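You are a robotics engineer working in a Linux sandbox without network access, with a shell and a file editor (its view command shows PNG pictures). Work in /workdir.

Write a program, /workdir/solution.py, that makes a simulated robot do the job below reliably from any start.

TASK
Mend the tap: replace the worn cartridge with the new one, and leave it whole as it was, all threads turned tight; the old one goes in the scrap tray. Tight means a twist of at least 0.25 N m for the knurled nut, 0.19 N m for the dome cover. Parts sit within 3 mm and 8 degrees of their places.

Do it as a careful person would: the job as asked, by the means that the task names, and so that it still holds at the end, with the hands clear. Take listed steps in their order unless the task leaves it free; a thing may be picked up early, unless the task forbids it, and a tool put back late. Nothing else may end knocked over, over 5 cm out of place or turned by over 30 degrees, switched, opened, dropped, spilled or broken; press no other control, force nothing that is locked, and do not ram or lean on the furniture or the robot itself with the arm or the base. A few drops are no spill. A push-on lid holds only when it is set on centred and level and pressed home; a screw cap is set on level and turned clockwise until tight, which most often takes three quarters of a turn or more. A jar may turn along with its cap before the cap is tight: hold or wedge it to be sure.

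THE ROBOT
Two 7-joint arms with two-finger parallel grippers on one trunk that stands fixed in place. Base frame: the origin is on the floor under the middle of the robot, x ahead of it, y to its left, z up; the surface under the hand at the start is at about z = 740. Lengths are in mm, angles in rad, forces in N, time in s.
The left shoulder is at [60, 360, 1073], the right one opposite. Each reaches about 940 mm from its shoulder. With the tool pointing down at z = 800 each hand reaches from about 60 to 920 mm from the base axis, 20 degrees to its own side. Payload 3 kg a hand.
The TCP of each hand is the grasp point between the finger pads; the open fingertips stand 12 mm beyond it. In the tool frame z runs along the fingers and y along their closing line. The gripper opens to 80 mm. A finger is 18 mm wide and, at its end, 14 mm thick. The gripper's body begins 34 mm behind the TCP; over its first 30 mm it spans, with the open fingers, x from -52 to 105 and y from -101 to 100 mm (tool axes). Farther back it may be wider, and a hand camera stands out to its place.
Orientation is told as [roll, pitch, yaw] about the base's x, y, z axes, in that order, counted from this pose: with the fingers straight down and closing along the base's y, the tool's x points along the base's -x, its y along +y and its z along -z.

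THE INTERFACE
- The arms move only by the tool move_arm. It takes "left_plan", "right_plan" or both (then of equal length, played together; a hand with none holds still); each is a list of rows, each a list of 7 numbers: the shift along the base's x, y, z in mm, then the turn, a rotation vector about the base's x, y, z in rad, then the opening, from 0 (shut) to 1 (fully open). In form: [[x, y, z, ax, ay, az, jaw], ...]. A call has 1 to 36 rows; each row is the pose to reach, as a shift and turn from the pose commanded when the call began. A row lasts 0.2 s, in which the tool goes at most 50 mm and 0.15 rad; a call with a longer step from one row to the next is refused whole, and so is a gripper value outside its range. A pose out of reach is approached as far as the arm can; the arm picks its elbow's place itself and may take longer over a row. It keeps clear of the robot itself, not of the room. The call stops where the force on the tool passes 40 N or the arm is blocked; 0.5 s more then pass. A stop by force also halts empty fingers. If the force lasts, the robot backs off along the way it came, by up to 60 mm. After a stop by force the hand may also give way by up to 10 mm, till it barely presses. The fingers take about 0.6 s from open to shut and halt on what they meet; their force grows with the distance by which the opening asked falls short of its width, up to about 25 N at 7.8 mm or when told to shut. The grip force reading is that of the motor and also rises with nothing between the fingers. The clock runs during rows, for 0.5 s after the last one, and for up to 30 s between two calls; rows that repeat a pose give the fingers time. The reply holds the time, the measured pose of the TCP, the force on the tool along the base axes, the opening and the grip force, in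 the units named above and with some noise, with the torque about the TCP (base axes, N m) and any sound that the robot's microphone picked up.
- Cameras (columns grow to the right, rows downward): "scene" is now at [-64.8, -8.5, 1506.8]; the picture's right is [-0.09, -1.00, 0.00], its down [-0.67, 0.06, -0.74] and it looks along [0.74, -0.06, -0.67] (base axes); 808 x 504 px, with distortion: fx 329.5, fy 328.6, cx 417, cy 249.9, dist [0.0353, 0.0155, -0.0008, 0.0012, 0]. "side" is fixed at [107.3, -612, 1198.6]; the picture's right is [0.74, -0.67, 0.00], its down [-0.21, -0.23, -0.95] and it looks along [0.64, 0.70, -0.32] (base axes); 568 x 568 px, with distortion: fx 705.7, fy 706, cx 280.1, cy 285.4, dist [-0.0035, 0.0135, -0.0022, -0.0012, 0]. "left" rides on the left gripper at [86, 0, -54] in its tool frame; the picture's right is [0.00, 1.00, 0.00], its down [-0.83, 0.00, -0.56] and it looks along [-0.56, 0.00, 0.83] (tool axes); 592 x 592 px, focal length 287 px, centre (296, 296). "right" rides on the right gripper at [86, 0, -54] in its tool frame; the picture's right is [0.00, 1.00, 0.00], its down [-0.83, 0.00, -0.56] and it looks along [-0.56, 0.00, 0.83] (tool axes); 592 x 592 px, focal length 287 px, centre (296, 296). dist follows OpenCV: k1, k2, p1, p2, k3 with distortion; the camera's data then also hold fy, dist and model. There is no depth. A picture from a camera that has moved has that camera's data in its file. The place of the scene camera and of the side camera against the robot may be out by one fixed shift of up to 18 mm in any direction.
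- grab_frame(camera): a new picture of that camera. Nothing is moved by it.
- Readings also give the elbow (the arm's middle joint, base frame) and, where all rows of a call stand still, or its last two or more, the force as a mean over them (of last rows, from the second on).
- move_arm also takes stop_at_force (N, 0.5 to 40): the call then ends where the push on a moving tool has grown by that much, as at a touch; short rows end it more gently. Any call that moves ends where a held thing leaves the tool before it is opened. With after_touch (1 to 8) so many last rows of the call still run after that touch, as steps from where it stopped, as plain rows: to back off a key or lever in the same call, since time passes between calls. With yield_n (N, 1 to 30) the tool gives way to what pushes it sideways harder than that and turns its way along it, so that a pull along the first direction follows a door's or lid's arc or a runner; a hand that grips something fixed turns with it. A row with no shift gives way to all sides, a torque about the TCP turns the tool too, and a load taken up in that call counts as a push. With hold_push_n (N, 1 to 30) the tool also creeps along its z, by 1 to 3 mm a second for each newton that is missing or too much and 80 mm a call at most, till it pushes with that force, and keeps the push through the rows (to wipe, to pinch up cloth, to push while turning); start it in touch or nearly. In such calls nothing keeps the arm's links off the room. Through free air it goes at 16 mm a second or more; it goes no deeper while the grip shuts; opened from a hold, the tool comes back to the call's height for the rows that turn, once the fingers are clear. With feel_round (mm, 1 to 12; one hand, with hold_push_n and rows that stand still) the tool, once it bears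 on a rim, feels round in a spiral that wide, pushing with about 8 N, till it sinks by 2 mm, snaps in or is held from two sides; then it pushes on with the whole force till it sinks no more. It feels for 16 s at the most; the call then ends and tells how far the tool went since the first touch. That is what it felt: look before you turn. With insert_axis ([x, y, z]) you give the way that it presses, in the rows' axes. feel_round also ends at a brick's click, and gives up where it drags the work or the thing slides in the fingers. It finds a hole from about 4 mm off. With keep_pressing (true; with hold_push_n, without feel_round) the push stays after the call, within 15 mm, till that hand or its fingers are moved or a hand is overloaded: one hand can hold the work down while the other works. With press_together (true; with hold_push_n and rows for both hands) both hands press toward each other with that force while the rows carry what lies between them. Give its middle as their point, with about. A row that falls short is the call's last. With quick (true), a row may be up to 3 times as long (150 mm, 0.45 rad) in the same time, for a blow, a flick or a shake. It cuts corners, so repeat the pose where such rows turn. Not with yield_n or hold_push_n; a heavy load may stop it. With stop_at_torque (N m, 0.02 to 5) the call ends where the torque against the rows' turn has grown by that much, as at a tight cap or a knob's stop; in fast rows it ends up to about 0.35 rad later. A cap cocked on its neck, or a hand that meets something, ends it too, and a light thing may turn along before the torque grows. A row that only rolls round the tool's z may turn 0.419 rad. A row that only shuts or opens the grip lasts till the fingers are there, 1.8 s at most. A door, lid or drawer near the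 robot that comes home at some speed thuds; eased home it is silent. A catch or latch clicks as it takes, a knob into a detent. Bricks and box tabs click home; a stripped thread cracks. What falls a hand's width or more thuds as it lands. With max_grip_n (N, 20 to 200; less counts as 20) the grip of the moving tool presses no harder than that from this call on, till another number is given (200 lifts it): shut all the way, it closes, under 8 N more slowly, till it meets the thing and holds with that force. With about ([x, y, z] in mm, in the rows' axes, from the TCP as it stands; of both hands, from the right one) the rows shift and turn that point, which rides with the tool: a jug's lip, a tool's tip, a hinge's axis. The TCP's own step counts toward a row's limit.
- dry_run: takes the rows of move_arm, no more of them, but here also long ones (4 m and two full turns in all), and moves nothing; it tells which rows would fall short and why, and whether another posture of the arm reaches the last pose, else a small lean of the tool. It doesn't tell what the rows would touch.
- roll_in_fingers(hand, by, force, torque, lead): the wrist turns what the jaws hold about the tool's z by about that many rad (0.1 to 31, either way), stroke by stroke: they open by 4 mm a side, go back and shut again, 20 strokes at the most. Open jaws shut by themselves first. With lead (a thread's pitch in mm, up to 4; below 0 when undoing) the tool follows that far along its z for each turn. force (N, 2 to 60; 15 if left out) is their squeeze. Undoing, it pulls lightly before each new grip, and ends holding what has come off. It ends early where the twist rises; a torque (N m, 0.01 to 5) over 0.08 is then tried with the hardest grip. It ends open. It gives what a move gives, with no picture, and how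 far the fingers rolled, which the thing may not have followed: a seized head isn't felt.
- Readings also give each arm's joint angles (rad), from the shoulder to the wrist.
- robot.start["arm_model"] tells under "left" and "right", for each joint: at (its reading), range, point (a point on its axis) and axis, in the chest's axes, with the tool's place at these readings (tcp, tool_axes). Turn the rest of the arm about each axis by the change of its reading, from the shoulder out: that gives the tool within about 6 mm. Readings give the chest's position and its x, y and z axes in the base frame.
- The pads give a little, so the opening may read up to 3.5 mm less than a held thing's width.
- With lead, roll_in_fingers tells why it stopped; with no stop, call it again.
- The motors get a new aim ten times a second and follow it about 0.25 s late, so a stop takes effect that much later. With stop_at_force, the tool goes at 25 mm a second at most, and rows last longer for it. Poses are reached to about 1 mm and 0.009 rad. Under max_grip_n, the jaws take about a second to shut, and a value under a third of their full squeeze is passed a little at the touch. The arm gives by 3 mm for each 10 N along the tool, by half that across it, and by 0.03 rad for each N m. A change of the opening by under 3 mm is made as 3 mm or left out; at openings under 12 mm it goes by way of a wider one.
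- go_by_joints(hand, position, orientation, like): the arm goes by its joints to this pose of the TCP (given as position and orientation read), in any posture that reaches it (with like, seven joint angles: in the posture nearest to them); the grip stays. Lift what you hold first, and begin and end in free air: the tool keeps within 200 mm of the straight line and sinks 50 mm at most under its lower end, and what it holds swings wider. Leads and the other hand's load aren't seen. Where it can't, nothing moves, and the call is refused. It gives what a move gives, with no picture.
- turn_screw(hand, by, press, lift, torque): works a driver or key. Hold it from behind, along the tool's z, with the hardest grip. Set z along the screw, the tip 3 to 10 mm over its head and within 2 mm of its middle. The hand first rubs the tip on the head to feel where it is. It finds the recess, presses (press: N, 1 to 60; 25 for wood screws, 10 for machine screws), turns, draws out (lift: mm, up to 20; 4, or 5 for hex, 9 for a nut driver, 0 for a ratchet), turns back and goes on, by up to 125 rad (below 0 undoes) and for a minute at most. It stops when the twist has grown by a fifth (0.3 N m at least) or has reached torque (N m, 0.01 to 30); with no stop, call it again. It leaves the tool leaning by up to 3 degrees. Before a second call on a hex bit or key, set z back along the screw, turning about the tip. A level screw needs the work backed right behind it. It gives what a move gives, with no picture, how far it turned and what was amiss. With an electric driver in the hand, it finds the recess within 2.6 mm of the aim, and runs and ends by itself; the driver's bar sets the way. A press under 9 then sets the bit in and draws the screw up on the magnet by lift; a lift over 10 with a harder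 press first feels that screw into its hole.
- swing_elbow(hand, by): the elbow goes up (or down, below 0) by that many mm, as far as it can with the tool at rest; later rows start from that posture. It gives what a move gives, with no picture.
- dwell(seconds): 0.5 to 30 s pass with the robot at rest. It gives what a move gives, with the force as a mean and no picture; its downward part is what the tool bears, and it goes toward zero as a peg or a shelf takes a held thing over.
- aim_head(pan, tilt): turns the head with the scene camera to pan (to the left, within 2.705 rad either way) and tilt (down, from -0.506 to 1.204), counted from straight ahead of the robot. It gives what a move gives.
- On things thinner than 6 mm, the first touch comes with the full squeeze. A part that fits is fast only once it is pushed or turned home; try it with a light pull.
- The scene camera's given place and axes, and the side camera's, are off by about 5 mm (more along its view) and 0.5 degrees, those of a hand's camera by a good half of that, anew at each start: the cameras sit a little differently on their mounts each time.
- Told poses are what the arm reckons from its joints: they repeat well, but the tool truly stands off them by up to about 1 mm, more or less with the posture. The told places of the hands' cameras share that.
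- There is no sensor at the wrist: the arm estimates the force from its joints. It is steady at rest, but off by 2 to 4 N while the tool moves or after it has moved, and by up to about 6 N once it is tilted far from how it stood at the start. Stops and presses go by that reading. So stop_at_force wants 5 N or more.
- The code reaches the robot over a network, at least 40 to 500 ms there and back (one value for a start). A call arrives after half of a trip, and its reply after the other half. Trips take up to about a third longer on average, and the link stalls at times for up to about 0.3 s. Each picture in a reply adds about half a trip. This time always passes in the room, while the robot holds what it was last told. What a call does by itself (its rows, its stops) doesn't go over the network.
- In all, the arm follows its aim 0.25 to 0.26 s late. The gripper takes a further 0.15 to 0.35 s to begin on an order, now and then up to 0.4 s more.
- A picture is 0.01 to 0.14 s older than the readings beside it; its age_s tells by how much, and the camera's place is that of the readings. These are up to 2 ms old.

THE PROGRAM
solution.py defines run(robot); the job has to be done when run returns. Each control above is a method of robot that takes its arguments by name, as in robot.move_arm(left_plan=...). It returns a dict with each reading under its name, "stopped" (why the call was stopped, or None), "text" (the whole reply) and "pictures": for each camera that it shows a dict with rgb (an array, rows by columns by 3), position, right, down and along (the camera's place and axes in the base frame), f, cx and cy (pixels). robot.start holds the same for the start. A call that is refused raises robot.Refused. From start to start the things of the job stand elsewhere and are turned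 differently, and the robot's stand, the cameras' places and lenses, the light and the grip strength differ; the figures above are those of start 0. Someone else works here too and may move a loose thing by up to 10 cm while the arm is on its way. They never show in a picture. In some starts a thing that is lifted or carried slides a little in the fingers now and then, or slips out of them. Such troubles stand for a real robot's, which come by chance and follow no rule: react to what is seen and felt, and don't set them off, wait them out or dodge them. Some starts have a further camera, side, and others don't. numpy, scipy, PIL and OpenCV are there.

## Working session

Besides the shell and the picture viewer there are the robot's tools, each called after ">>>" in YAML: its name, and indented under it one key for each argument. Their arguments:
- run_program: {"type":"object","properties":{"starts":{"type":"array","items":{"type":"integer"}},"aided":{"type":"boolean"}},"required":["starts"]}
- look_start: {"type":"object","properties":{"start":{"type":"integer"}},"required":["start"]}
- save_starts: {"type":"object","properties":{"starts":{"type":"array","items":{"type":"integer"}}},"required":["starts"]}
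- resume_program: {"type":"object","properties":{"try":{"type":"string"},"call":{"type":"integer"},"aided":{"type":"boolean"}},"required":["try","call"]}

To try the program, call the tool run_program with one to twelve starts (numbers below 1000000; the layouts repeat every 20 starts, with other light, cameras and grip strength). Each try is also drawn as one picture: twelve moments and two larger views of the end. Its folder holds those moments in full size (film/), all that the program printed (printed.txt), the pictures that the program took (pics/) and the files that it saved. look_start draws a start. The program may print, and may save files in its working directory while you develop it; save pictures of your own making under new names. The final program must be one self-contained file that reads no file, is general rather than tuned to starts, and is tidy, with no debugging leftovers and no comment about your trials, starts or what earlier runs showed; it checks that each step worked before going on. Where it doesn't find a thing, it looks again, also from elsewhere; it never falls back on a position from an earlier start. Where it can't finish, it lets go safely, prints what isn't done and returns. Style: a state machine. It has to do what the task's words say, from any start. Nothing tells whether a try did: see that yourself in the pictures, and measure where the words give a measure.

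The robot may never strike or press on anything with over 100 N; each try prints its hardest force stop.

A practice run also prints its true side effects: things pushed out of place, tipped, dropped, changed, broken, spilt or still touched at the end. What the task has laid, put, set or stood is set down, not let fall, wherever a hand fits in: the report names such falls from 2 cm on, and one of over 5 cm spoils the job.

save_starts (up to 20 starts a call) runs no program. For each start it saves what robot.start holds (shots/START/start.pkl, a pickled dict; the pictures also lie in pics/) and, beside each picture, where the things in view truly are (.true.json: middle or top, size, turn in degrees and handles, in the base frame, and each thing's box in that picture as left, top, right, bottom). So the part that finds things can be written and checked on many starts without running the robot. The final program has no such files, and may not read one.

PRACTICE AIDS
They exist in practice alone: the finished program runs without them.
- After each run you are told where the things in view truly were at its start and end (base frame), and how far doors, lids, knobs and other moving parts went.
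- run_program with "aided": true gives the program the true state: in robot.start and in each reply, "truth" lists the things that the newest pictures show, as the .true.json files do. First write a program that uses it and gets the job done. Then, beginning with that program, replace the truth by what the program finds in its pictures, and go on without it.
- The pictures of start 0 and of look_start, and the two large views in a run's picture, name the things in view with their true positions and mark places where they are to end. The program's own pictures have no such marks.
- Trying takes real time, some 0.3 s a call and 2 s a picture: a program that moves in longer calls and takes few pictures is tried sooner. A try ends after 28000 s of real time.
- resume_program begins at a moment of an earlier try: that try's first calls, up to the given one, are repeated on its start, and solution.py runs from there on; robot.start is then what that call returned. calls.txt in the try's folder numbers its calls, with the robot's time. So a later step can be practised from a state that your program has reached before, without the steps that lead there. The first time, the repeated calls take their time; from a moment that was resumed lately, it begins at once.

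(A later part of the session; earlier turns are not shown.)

```bash
cd /workdir && ls && wc -l src/*.py && cat src/p0_head.py src/p1_kit.py
```

```text
build.py
dev
log.txt
pics
runs
shots
solution.py
src
start0
tab.py
v
   91 src/p0_head.py
  137 src/p1_kit.py
  321 src/p2_sight.py
  155 src/p3_arm.py
  729 src/p4_job.py
 1433 total
"""Replace the worn cartridge of a mixer tap and put the tap together again.

The program is a state machine (class Job).  Things are found by laying edge
and colour models of the kit's parts over the pictures.  Lengths are in mm,
angles in rad, forces in N.  A part's own frame has its origin in the middle of
its foot and its x axis along its lug, handle or spout.
"""
from dataclasses import dataclass, field
from enum import Enum, auto

import cv2
import numpy as np
from scipy.spatial.transform import Rotation

UP = np.array([0.0, 0.0, 1.0])
TABLE_HEIGHT = 740.0
BOARD_THICKNESS = 12.0


class Trouble(Exception):
    """A step did not work; the state machine decides how to go on."""


class Slip(Trouble):
    """What the fingers held has left them."""


# ------------------------------------------------------------------ geometry

def turned(yaw):
    return Rotation.from_rotvec([0.0, 0.0, yaw]).as_matrix()


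def heading(yaw):
    return np.array([np.cos(yaw), np.sin(yaw), 0.0])


def wrapped(angle):
    return (angle + np.pi) % (2 * np.pi) - np.pi


def at_height(point, z):
    return np.array([point[0], point[1], z], float)


def apart(a, b):
    """Horizontal distance between two points."""
    return float(np.hypot(a[0] - b[0], a[1] - b[1]))


def span(half, step):
    count = int(round(half / step))
    return np.arange(-count, count + 1) * step


def lattice(xs, ys, zs=(0.0,)):
    return np.stack(np.meshgrid(xs, ys, zs), -1).reshape(-1, 3).astype(float)


@dataclass(eq=False)
class Pose:
    position: np.ndarray
    axes: np.ndarray

    @property
    def yaw(self):
        return float(np.arctan2(self.axes[1, 0], self.axes[0, 0]))

    @property
    def tilt(self):
        return float(np.arccos(np.clip(self.axes[2, 2], -1, 1)))

    def outward(self, points):
        """From this frame into the base frame."""
        return np.asarray(points, float) @ self.axes.T + self.position

    def inward(self, points):
        """From the base frame into this frame."""
        return (np.asarray(points, float) - self.position) @ self.axes

    def times(self, other):
        return Pose(self.outward(other.position), self.axes @ other.axes)

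    def seen_from(self, frame):
        return Pose(frame.inward(self.position), frame.axes.T @ self.axes)

    def nudged(self, change):
        """Shifted by change[:3] and turned by change[3:], in the base's axes."""
        return Pose(self.position + change[:3],
                    Rotation.from_rotvec(change[3:6]).as_matrix() @ self.axes)


# ------------------------------------------------------------------- the kit

def ring(radius, z, count=40, centre=(0.0, 0.0)):
    """Edge points of a level circle: rows of a point and its tangent."""
    a = (np.arange(count) + 0.5) * 2 * np.pi / count
    return np.c_[centre[0] + radius * np.cos(a), centre[1] + radius * np.sin(a),
                 np.full(count, z), -np.sin(a), np.cos(a), np.zeros(count)]


def line(start, end, count):
    start, way = np.array(start, float), np.subtract(end, start)
    share = (np.arange(count)[:, None] + 0.5) / count
    return np.c_[start + share * way, np.tile(way / np.linalg.norm(way), (count, 1))]


def path(corners, count):
    return np.vstack([line(a, b, count) for a, b in zip(corners, corners[1:])])


def rectangle(x0, x1, half_y, z, count):
    return path([(x0, -half_y, z), (x1, -half_y, z), (x1, half_y, z),
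                 (x0, half_y, z), (x0, -half_y, z)], count)


@dataclass(eq=False)
class Shape:
    """What a camera sees of a thing, in the thing's own frame."""
    edges: np.ndarray
    solids: list = field(default_factory=list)   # tubes: inner and outer radius, foot, top
    skins: list = field(default_factory=list)    # pairs of a material and points on it

    def raised(self, z):
        return Shape(self.edges + [0, 0, z, 0, 0, 0],
                     [(a, b, foot + z, top + z) for a, b, foot, top in self.solids],
                     [(material, points[:, :3] + z * UP) for material, points in self.skins])

    def __add__(self, other):
        return Shape(np.vstack([self.edges, other.edges]), self.solids + other.solids,
                     self.skins + other.skins)

    def visible(self, points, eye):
        rays = eye - points[:, :3]
        rays /= np.linalg.norm(rays, axis=1, keepdims=True)
        probes = points[:, None, :3] + rays[:, None] * np.arange(1.5, 150, 1.5)[:, None]
        radius, z = np.hypot(probes[..., 0], probes[..., 1]), probes[..., 2]
        free = np.ones(len(points), bool)
        for inner, outer, foot, top in self.solids:
            free &= ~((radius > inner) & (radius < outer - 0.4)
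                      & (z > foot + 0.4) & (z < top - 0.4)).any(1)
        return free

    def seen_from(self, eye):
        """The shape without what it hides of itself from this point."""
        skins = [(material, points[self.visible(points, eye)]) for material, points in self.skins]
        return Shape(self.edges[self.visible(self.edges, eye)], self.solids,
                     [skin for skin in skins if len(skin[1])])


@dataclass(eq=False)
class Part:
    name: str
    shape: Shape
    width: float            # where the fingers take it
    radius: float
    height: float
    grip: float             # TCP above its foot
    seat: float             # its foot above the tap's foot when it is home
    key: Shape = None       # what tells which way it points
    turns: float = 0.0      # length of its thread
    tight: float = 0.0      # twist that the task asks for, N m


def cartridge(name, material):
    lug = path([(17.4, -3.4, 37), (20.3, -3.4, 37), (20.3, 3.4, 37), (17.4, 3.4, 37)], 3)
    stem = rectangle(-4.45, 4.45, 4.45, 71.5, 4)
    solids = [(-1, 17.4, 0, 38), (-1, 12.3, 37, 52), (-1, 5, 51, 71)]
    body = Shape(np.vstack([ring(17.4, 38), ring(12.3, 52, 28), ring(17.3, 0)]), solids,
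                 [(material, np.vstack([ring(15, 38, 10), ring(9, 52, 8)]))])
    key = Shape(np.vstack([lug, lug, stem]), solids,
                [(material, line((19, -3, 37), (19, 3, 37), 3))])
    return Part(name, body, width=24.5, radius=20, height=72, grip=52, seat=78, key=key)


HANDLE_LENGTH = 100.0
LEVER = Part(
    'lever',
    Shape(np.vstack([ring(20, 23, 48), ring(21.8, 0)]), [(-1, 20, 0, 23), (-1, 21.8, 0, 8), (-1, 10, 22, 25)],
          [('chrome', ring(14, 25, 12))]),
    width=44, radius=22, height=34, grip=15, seat=133,
    key=Shape(np.vstack([ring(1.8, 26.6, 8, (8, 4)), ring(1.8, 26.6, 8, (8, -4)),
                         line((25, 8.4, 22.8), (99, 8.1, 34.4), 12),
                         line((25, -8.4, 22.8), (99, -8.1, 34.4), 12),
                         line((99, -8, 34.4), (99, 8, 34.4), 4)]),
              skins=[('chrome', line((30, 0, 24), (95, 0, 34), 6))]))
DOME = Part(
    'dome cover',
    Shape(np.vstack([ring(26, 21.3), ring(14.25, 25.1), ring(27.5, 0)]),
          [(14.7, 27.5, 0, 19), (14.7, 20, 18, 24.5)], [('chrome', ring(20, 24, 12))]),
    width=55, radius=28, height=25, grip=15, seat=104, turns=2, tight=0.19)
NUT = Part(
    'knurled nut',
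    Shape(np.vstack([ring(23.75, 14.2), ring(12.9, 14.2), ring(24.2, 0)]),
          [(13.3, 24.2, 0, 14)], [('brass', ring(18.5, 14, 12))]),
    width=48.5, radius=25, height=14, grip=13.5, seat=106, turns=3, tight=0.25)
WORN = cartridge('worn cartridge', 'beige')
NEW = cartridge('new cartridge', 'blue')
PITCH = 1.5

BLOCK_HEIGHT = 32.0
BLOCK = Shape(rectangle(-55, 84.7, 99.8, BLOCK_HEIGHT, 20), [(-1, 27.3, 30, 104)],
              [('oak', lattice((-35, 15, 65), (-80, -55, 55, 80), (BLOCK_HEIGHT,)))])
BODY = Shape(np.vstack([ring(27.1, 104), ring(20.9, 115), ring(18.7, 115.5)]),
             [(18.9, 20.9, 103, 115)])
COLLAR_HEIGHT = 116.0
SPOUT_LENGTH = 175.0
SPOUT_HEIGHT = 100.0
TRAY_HEIGHT = 28.0
TRAY = Shape(rectangle(-64, 64, 54, TRAY_HEIGHT, 12),
             skins=[('red', lattice((-45, 0, 45), (-35, 0, 35), (15,)))])


def whole(part):
    return part.shape + part.key if part.key else part.shape


def tap_shape(stack):
    """The tap on its block with these parts in their places."""
    shape = BLOCK + BODY
    for part in stack:
        seated = whole(part).raised(part.seat)
        if part.turns:
            seated.solids = [(-1, *solid[1:]) for solid in seated.solids]
        shape = shape + Shape(seated.edges, seated.solids,
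                              seated.skins if part is stack[-1] else [])
    return shape
```

```bash
cd /workdir && cat src/p2_sight.py
```

```text
# --------------------------------------------------------------------- sight

# Materials by their tint, which is (log R/G, log G/B) less that of the board.
MATERIALS = {
    'board': lambda u, v: (abs(u - 0.04) < 0.13) & (abs(v - 0.04) < 0.11),
    'beige': lambda u, v: (abs(u - 0.04) < 0.2) & (abs(v - 0.04) < 0.2),
    'oak': lambda u, v: (u > 0.02) & (u < 0.35) & (v > 0.07) & (v < 0.35),
    'brass': lambda u, v: (u < 0.3) & (v > 0.2),
    'chrome': lambda u, v: (u > -0.25) & (u < 0.03) & (v > -0.36) & (v < -0.07),
    'blue': lambda u, v: (u < -0.25) & (v < -0.42),
    'red': lambda u, v: (u > 0.25) & (v < 0.08),
}
HAND_COVERS_FROM_ROW = 530


def grain_of(image, blur):
    """Each pixel's edge direction as a complex number of twice its angle; small where no edge is."""
    red, green, blue = cv2.split(cv2.GaussianBlur(image, (0, 0), blur))
    doubled, power = 0, (0.02 / (0.5 + blur)) ** 2
    for channel in ((red + green + blue) / 3, red - green, green - blue):
        gx, gy = (cv2.Sobel(channel, cv2.CV_32F, *order) / 8 for order in ((1, 0), (0, 1)))
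        doubled, power = doubled + (gy - 1j * gx) ** 2, power + gx * gx + gy * gy
    return doubled / power


class View:
    """A picture with its camera.  `mount` corrects the camera's told place and axes."""

    def __init__(self, picture, on_hand, mount=np.zeros(6), board_tint=np.zeros(2)):
        self.rgb = np.asarray(picture['rgb'])
        self.told = Pose(np.array(picture['position'], float),
                         Rotation.from_matrix(np.c_[picture['right'], picture['down'],
                                                    picture['along']]).as_matrix())
        self.focal = np.array([picture['f'], picture.get('fy', picture['f'])])
        self.centre = np.array([picture['cx'], picture['cy']])
        self.distortion = picture.get('dist')
        rows, columns = self.rgb.shape[:2]
        self.size = np.array([columns, HAND_COVERS_FROM_ROW if on_hand else rows])
        smooth = cv2.GaussianBlur(self.rgb.astype(np.float32), (0, 0), 0.7)
        self.lab = cv2.cvtColor(smooth / 255, cv2.COLOR_RGB2Lab)
        self.log = np.log(smooth + 8)
        self.tint = cv2.GaussianBlur(-np.diff(self.log, axis=2), (0, 0), 0.8) - board_tint
        self.grains = {}
        self.remount(mount)

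    def remount(self, mount):
        self.camera = self.told.times(Pose(mount[:3], Rotation.from_rotvec(mount[3:]).as_matrix()))

    def project(self, points):
        local = self.camera.inward(points)
        flat = local[..., :2] / np.maximum(local[..., 2:], 1.0)
        if self.distortion is not None:
            k1, k2, p1, p2, k3 = self.distortion
            x, y = flat[..., :1], flat[..., 1:]
            r2 = np.minimum(x * x + y * y, 4.0)
            flat = flat * (1 + r2 * (k1 + r2 * (k2 + r2 * k3))) + np.concatenate(
                [2 * p1 * x * y + p2 * (r2 + 2 * x * x), p1 * (r2 + 2 * y * y) + 2 * p2 * x * y], -1)
        return flat * self.focal + self.centre

    def project_edges(self, points, tangents):
        pixels = self.project(points)
        along = self.project(points + 0.1 * tangents) - pixels
        return pixels, along / (np.linalg.norm(along, axis=-1, keepdims=True) + 1e-9)

    def shows(self, pixels, margin=0):
        return ((pixels >= margin) & (pixels <= self.size - 1 - margin)).all(-1)

    def sample(self, image, pixels):
        index = np.rint(np.clip(pixels, 0, self.size - 1)).astype(int)
        return image[index[..., 1], index[..., 0]]

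    def made_of(self, material, points):
        pixels = self.project(points)
        tint = self.sample(self.tint, pixels)
        return MATERIALS[material](tint[..., 0], tint[..., 1]) & self.shows(pixels)

    def usual_tint(self, points):
        """The tint of the brighter half of these points."""
        pixels = self.project(points)
        pixels = pixels[self.shows(pixels)]
        if len(pixels) < 20:
            return np.zeros(2)
        light = self.sample(self.log, pixels).sum(1)
        return np.median(self.sample(self.tint, pixels)[light >= np.median(light)], axis=0)

    def grain(self, blur):
        blur = round(max(blur, 0.5) * 2) / 2
        if blur not in self.grains:
            self.grains[blur] = grain_of(self.log, blur)
        return self.grains[blur]

    def nearest_edges(self, points, tangents, reach):
        """Where the picture has an edge across each model point: place, normal, weight."""
        pixels, along = self.project_edges(points, tangents)
        normals = along[:, ::-1] * [1, -1]
        steps = span(reach + 1, 0.5)
        profile = 0
        for side in (-1.5, 0.0, 1.5):
            probes = (pixels + side * along)[:, None] + steps[:, None] * normals[:, None]
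            probes = np.clip(probes, -10, 2000).astype(np.float32)
            profile = profile + cv2.remap(self.lab, probes[..., 0], probes[..., 1], cv2.INTER_LINEAR) / 3
        slope = np.linalg.norm((profile[:, 2:] - profile[:, :-2]) * [1, 1.5, 1.5], axis=2)
        before, here, after, steps = slope[:, :-2], slope[:, 1:-1], slope[:, 2:], steps[2:-2]
        merit = ((here >= before) & (here > after)) * np.minimum(here, 12) * np.exp(-(steps / reach) ** 2)
        best = merit.argmax(1)
        a, b, c = (values[np.arange(len(best)), best] for values in (before, here, after))
        offset = steps[best] + np.clip(0.25 * (a - c) / np.minimum(a - 2 * b + c, -1e-6), -0.5, 0.5)
        found = (merit.max(1) > 0) & (b > 1.0) & self.shows(pixels, reach + 2)
        return pixels + offset[:, None] * normals, normals, found * np.minimum(b / 6, 1)


def skin_match(view, shape, positions, axes):
    """The share of a shape's coloured points that look right, for each position."""
    shares = [view.made_of(material, positions[:, None] + points[:, :3] @ axes.T).mean(1)
              for material, points in shape.skins]
    return np.mean(shares, axis=0) if shares else np.ones(len(positions))


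def edge_match(view, shape, positions, axes, blur):
    """How well the picture's edges run along the shape's, up to 1, for each position."""
    pixels, along = view.project_edges(positions[:, None] + shape.edges[:, :3] @ axes.T,
                                       shape.edges[:, 3:] @ axes.T)
    direction = (along[..., 0] - 1j * along[..., 1]) ** 2
    return ((view.sample(view.grain(blur), pixels) * direction).real * view.shows(pixels)).mean(1)


def match(view, shape, pose):
    """Edge and colour match of a shape at one pose."""
    shape, place = shape.seen_from(pose.inward(view.camera.position)), pose.position[None]
    return (float(edge_match(view, shape, place, pose.axes, 0.5)[0]),
            float(skin_match(view, shape, place, pose.axes)[0]))


def sweep(view, shape, positions, rotations, step, count=1):
    """The best few of all these poses of a shape; the positions lie `step` apart."""
    middle = positions.mean(0)
    blur = 0.4 * step * view.focal[0] / np.linalg.norm(middle - view.camera.position)
    scored = []
    for axes in rotations:
        seen = shape.seen_from(Pose(middle, axes).inward(view.camera.position))
        skin = skin_match(view, seen, positions, axes)
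        likely = np.flatnonzero(skin >= 0.6 * skin.max())
        likely = likely[np.argsort(-skin[likely], kind='stable')[:20000]]
        score = edge_match(view, seen, positions[likely], axes, blur) + 0.4 * skin[likely]
        scored += [(score[i], positions[likely[i]], axes) for i in np.argsort(-score)[:20 * count]]
    best = []
    for _, position, axes in sorted(scored, key=lambda entry: -entry[0]):
        if all(np.linalg.norm(position - pose.position) > 4 * step for pose in best):
            best.append(Pose(position, axes))
            if len(best) == count:
                break
    return best


def adjust(layout, spread, reaches=(5, 4, 3, 2, 2)):
    """Robust least squares on edges.

    layout(change) yields (view, edges, pose) for a change of the unknowns, and
    `spread` tells how far each unknown may be off.  Returns the best change.
    """
    spread = np.asarray(spread, float)
    free = np.eye(len(spread))[spread > 0] * spread
    state = np.zeros(len(free))
    for reach in reaches:
        targets = [view.nearest_edges(pose.outward(edges[:, :3]), edges[:, 3:] @ pose.axes.T, reach)
                   for view, edges, pose in layout(state @ free)]

        def misses(values):
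            return np.concatenate([((view.project(pose.outward(edges[:, :3])) - places) * normals).sum(1)
                                   for (view, edges, pose), (places, normals, _)
                                   in zip(layout(values @ free), targets)])

        miss = misses(state)
        slopes = np.stack([(misses(state + 1e-3 * unit) - miss) * 1e3 for unit in np.eye(len(free))], 1)
        trust = np.concatenate([target[2] for target in targets])
        step = np.zeros(len(free))
        for _ in range(6):
            weight = trust * np.clip(1 - ((miss + slopes @ step) / max(0.8 * reach, 1.5)) ** 2, 0, 1) ** 2
            step = -np.linalg.solve(slopes.T @ (slopes * weight[:, None]) + np.eye(len(free)),
                                    slopes.T @ (weight * miss) + state)
        state = state + step
    return state @ free


def refine(view, shape, pose, spread):
    """The pose near this one at which the shape fits the picture best."""
    edges = shape.seen_from(pose.inward(view.camera.position)).edges
    return pose.nudged(adjust(lambda change: [(view, edges, pose.nudged(change))], spread))


def calibrate(views, shape, pose, height_spread):
    """From several views of one thing: the camera's mount and the thing's pose."""
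    edges = [shape.seen_from(pose.inward(view.camera.position)).edges for view in views]

    def layout(change):
        for view, seen in zip(views, edges):
            view.remount(change[6:])
            yield view, seen, pose.nudged(change)

    change = adjust(layout, [5, 5, height_spread, 0, 0, 0.05] + [3] * 3 + [0.005] * 3,
                    reaches=(12, 10, 8, 6, 4, 3, 2, 2))
    for view in views:
        view.remount(change[6:])
    return change[6:], pose.nudged(change)


def all_yaws(step, within=np.pi, about=0.0):
    return [turned(about + yaw) for yaw in span(within, step)]


def find_flat(view, shape, centre, half, step, rotations, height_spread=0.3, count=3):
    """The best (match, pose) of a shape that stands at the centre's height, or None."""
    positions = centre + lattice(span(half, step), span(half, step))
    positions = positions[view.shows(view.project(positions + shape.edges[:, 2].mean() * UP))]
    if not len(positions):
        return None
    spread = [step + 2, step + 2, height_spread, 0, 0, 0.1 * (len(rotations) > 1)]
    found = []
    for pose in sweep(view, shape, positions, rotations, step, count):
        pose = refine(view, shape, pose, spread)
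        found.append((match(view, shape, pose), pose))
    return best_of(found)


def find_rectangles(view, material, length, width, centre, half, count):
    """Poses of the level rectangles of this size and material that stand out best round a point."""
    cell = 3.0
    steps, reach = span(half, cell), span(np.hypot(length, width) / 2 + 2 * cell, cell)
    points = centre + lattice(steps, steps)
    pixels = view.project(points).reshape(len(steps), -1, 2)
    plan = cv2.remap(view.log, np.clip(pixels, -10, 2000).astype(np.float32), None, cv2.INTER_LINEAR)
    grain = grain_of(plan, 1.0) * view.shows(pixels, 3)
    colour = view.made_of(material, points).reshape(grain.shape).astype(np.float32)
    best, yaws = np.zeros(grain.shape), np.zeros(grain.shape)
    for yaw in np.arange(0, np.pi, 0.05):
        local = abs(lattice(reach, reach) @ turned(yaw)).reshape(len(reach), -1, 3)
        past_end, past_side = local[..., 0] - length / 2, local[..., 1] - width / 2
        sides, ends = (abs(past_side) < cell) & (past_end < 0), (abs(past_end) < cell) & (past_side < 0)
        inside = (past_end < 0) & (past_side < 0)
        along = (grain * np.exp(-2j * yaw)).real.astype(np.float32)
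        score = (cv2.filter2D(along, -1, (sides / sides.sum() - ends / ends.sum()) / 2)
                 + 0.3 * cv2.filter2D(colour, -1, inside / inside.sum()))
        yaws[score > best] = yaw
        best = np.maximum(best, score)
    best, found = best.ravel(), []
    while len(found) < count and best.max() > 0.35:
        top = best.argmax()
        found.append(Pose(points[top], turned(yaws.ravel()[top])))
        best[np.linalg.norm(points - points[top], axis=1) < 30] = 0
    return found


def best_of(found):
    found = [entry for entry in found if entry]
    return max(found, key=lambda entry: entry[0][0] + 0.4 * entry[0][1]) if found else None


def find_tap(view, stack, centre, half):
    """The best (match, pose) of the tap within `half` of this point on the board, or None."""
    shape, found = tap_shape(stack), []
    for block in find_rectangles(view, 'oak', 140, 200, centre + BLOCK_HEIGHT * UP, half + 130, 3):
        for yaw in (block.yaw, block.yaw + np.pi):
            axis = at_height(block.position - 15 * heading(yaw), centre[2])
            found.append(find_flat(view, shape, axis, 21, 3.0, all_yaws(0.04, 0.08, yaw), 4, 2))
    return best_of(found)


def track_tap(view, stack, last):
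    """The tap's pose if it is about where it was, else None."""
    shape = tap_shape(stack)
    found = find_flat(view, shape, last.position, 6, 1.0, all_yaws(0.02, 0.08, last.yaw), count=1)
    return found[1] if found and found[0][0] > 0.4 else None


def find_tray(view, centre, half):
    """The tray's pose within `half` of this point on the board, or None."""
    found = best_of(
        find_flat(view, TRAY, at_height(rim.position, centre[2]), 9, 3.0, all_yaws(0.05, 0.1, rim.yaw), count=1)
        for rim in find_rectangles(view, 'red', 128, 108, centre + TRAY_HEIGHT * UP, half + 90, 3))
    return found[1] if found and min(found[0]) > 0.35 else None


def find_standing(view, part, centre, half):
    """The pose of a part that stands upright within `half` of this point, or None."""
    found = find_flat(view, part.shape, centre, half, 2.0 if half > 20 else 1.0, [np.eye(3)])
    if not found or found[0][0] < 0.4 or found[0][1] < 0.4:
        return None
    pose = found[1]
    if part.key:
        pose, = sweep(view, part.key, pose.position[None], all_yaws(0.035), 0.7)
        pose = refine(view, whole(part), pose, [1, 1, 0.3, 0, 0, 0.05])
    return pose


def recheck(view, shape, pose):
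    """The pose of a thing if it still stands within a few millimetres of this one, else None."""
    found = find_flat(view, Shape(shape.edges, shape.solids), pose.position, 5, 1.0, [pose.axes], count=1)
    return found[1] if found and found[0][0] > 0.4 else None


def find_held(view, part, hand, expected):
    """A held part's pose in the hand's frame, or None.  It may have slid or tipped."""
    shape = whole(part)
    near_axis = np.hypot(*shape.edges[:, :2].T) < 40
    shape = Shape(shape.edges[near_axis], shape.solids).raised(-part.grip)
    pivot, best = hand.times(expected).outward(part.grip * UP), None
    for slide, lean in ((3, 0.0), (12, 0.42)):
        slides = lattice(span(slide, 1.0), span(1, 1.0), span(slide, 1.0)) @ hand.axes.T
        rotations = [hand.axes @ Rotation.from_rotvec([0, angle, 0]).as_matrix() @ expected.axes
                     for angle in span(lean, 0.07)]
        pose, = sweep(view, shape, pivot + slides, rotations, 1.0)
        pose = refine(view, shape, pose, [2, 2, 2, 0.02, 0.02, 0.05 * bool(part.key)])
        quality = match(view, shape, pose)[0]
        if best is None or quality > best[0] + 0.08:
            best = quality, pose
        if quality > 0.7:
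            break
    foot = best[1].times(Pose(-part.grip * UP, np.eye(3)))
    return foot.seen_from(hand) if best[0] > 0.3 else None
```

```bash
cd /workdir && cat src/p3_arm.py
```

```text
# ---------------------------------------------------------------------- arms

FULL_OPENING = 80.0
FINGERTIP = 12.0            # beyond the TCP
CAMERA_BEHIND = 86.0        # the hand's x axis points from its camera to its fingers
EASY_REACH = 780.0          # from the shoulder, with the tool pointing down


def hand_axes(yaw, lean=0.0, spin=0.0):
    """The hand's z points to its wrist; a positive lean brings its camera up, spin is about its z."""
    return Rotation.from_euler('ZYZ', [yaw, lean, spin]).as_matrix()


class Arm:
    """One arm with its camera.  It keeps track of the pose that was last commanded."""

    def __init__(self, robot, side):
        self.robot, self.side, self.reply = robot, side, robot.start
        model = robot.start['arm_model'][side]
        self.shoulder = (np.array(robot.start['chest position'])
                         + np.array(model['point'][0]) @ np.array(robot.start['chest axes']))
        low, high = model['range'][-1]
        self.wrist_middle = np.sign(model['axis'][-1][2]) * (low + high) / 2
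        self.wrist_play = (high - low) / 2 - 0.25
        self.opening_asked = FULL_OPENING
        self.lean = self.spin = 0.0
        self.mount, self.board_tint, self.calibrated = np.zeros(6), np.zeros(2), False
        self.adopt_pose()

    def reading(self, name):
        return np.array(self.reply[f'{self.side}_{name}'], float)

    @property
    def pose(self):
        return Pose(self.reading('position'), Rotation.from_euler('xyz', self.reading('orientation')).as_matrix())

    @property
    def opening(self):
        return float(self.reading('opening'))

    @property
    def push(self):
        """The upward force on the tool."""
        return float(self.reading('force')[2])

    @property
    def twist(self):
        return float(self.reading('moment')[2])

    def heard(self, *sounds):
        return any(f'heard: {sound}' in self.reply['text'] for sound in sounds)

    def adopt_pose(self):
        self.aim = self.pose
        closing = (self.aim.axes @ turned(-self.spin))[:, 1]
        self.yaw = self.wrist_yaw(np.arctan2(-closing[0], closing[1]), self.aim.position)

    def easy_yaw(self, point):
        """The yaw in the middle of what the wrist allows over this point."""
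        return np.arctan2(*(point - self.shoulder)[1::-1]) + self.wrist_middle

    def wrist_yaw(self, yaw, point):
        middle = self.easy_yaw(point)
        return middle + wrapped(yaw - middle)

    def stretch(self, point):
        return apart(point, self.shoulder)

    def rows(self, poses):
        return [[*map(float, pose.position - self.aim.position),
                 *map(float, Rotation.from_matrix(pose.axes @ self.aim.axes.T).as_rotvec()),
                 self.opening_asked / FULL_OPENING] for pose in poses]

    def way(self, to, angles, step, turn):
        """The poses on the straight way to a point and to these angles of the hand, and each one's turn."""
        first = np.array([self.yaw, self.lean, self.spin])
        astray = Rotation.from_matrix(hand_axes(*first).T @ self.aim.axes).as_rotvec()
        angle = abs(angles - first).sum() + np.linalg.norm(astray)
        count = int(max(1, np.ceil(np.linalg.norm(to - self.aim.position) / step), np.ceil(angle / turn - 0.05)))
        return [Pose(self.aim.position + share * (to - self.aim.position),
                     hand_axes(*(first + share * (angles - first)))
                     @ Rotation.from_rotvec((1 - share) * astray).as_matrix())
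                for share in np.arange(1, count + 1) / count], angle / count

    def can_reach(self, point, yaw, via_height, lean=0.0):
        """Whether the hand can come down on this pose from that height."""
        if abs(yaw - self.easy_yaw(point)) > self.wrist_play or self.stretch(point) > EASY_REACH + 20:
            return False
        poses = self.way(at_height(point, via_height), np.array([yaw, lean, 0.0]), 400, 1.0)[0]
        rows = self.rows(poses + [Pose(point, hand_axes(yaw, lean))])
        return 'every row is in reach' in self.robot.dry_run(**{f'{self.side}_plan': rows})['text']

    def move(self, to=None, yaw=None, lean=None, spin=None, opening=None, step=35.0, turn=0.12, rest=0, **options):
        """Go straight to a pose; what is left out stays.  Returns why the move was stopped, or None."""
        to = self.aim.position if to is None else np.array(to, float)
        angles = np.array([old if new is None else new
                           for old, new in ((self.yaw, yaw), (self.lean, lean), (self.spin, spin))])
        if opening is not None:
            self.opening_asked = float(np.clip(opening, 0, FULL_OPENING))
        poses, turn = self.way(to, angles, step, turn)
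        poses += poses[-1:] * rest
        self.yaw, self.lean, self.spin = angles
        per_call = int(min(36, 3.0 / max(turn, 0.01)))
        for first in range(0, len(poses), per_call):
            batch = poses[first:first + per_call]
            self.reply = self.robot.move_arm(**{f'{self.side}_plan': self.rows(batch)}, **options)
            self.aim = batch[-1]
            if self.reply['stopped']:
                self.adopt_pose()
                if 'left the tool' in self.reply['stopped']:
                    raise Slip(f'a part has slipped out of the {self.side} hand')
                return self.reply['stopped']
        return None

    def shift(self, dz, **options):
        return self.move(self.aim.position + dz * UP, **options)

    def go(self, to=None, yaw=None, **options):
        """Move through free air, and check that the hand got there."""
        to = self.aim.position if to is None else to
        yaw = self.yaw if yaw is None else yaw
        for allowed in (1.5, 4.0, 4.0):
            if self.move(to, yaw, **options):
                break
            if np.linalg.norm(self.pose.position - to) < allowed:
                return
            self.adopt_pose()
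        raise Trouble(f'the {self.side} hand did not get where it should')

    def set_fingers(self, opening, **options):
        self.move(opening=opening, rest=1, **options)

    def feel_in(self, radius):
        """Feel round under a light push till the held part sinks in."""
        self.reply = self.robot.move_arm(**{f'{self.side}_plan': self.rows([self.aim] * 4)},
                                         hold_push_n=8, feel_round=radius)
        self.adopt_pose()

    def look(self):
        picture = self.robot.grab_frame(camera=self.side)['pictures'][self.side]
        return View(picture, True, self.mount, self.board_tint)


def clearance(obstacles, point, yaw, opening):
    """The least gap between a hand that points down and posts given as rows of x, y, radius, top."""
    local = (np.c_[obstacles[:, :2], obstacles[:, 3]] - point) @ turned(yaw)
    gaps = []
    for back, front, half_width, underside in ((-105, 52, 101, 34), (-10, 10, opening / 2 + 24, 8),
                                               (-9, 9, opening / 2 + 15, -FINGERTIP)):
        ahead = np.maximum(np.maximum(back - local[:, 0], local[:, 0] - front), 0)
        aside = np.maximum(abs(local[:, 1]) - half_width, 0)
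        gaps.append(np.maximum(np.hypot(ahead, aside) - obstacles[:, 2], underside - local[:, 2]).min())
    return float(min(gaps))
```

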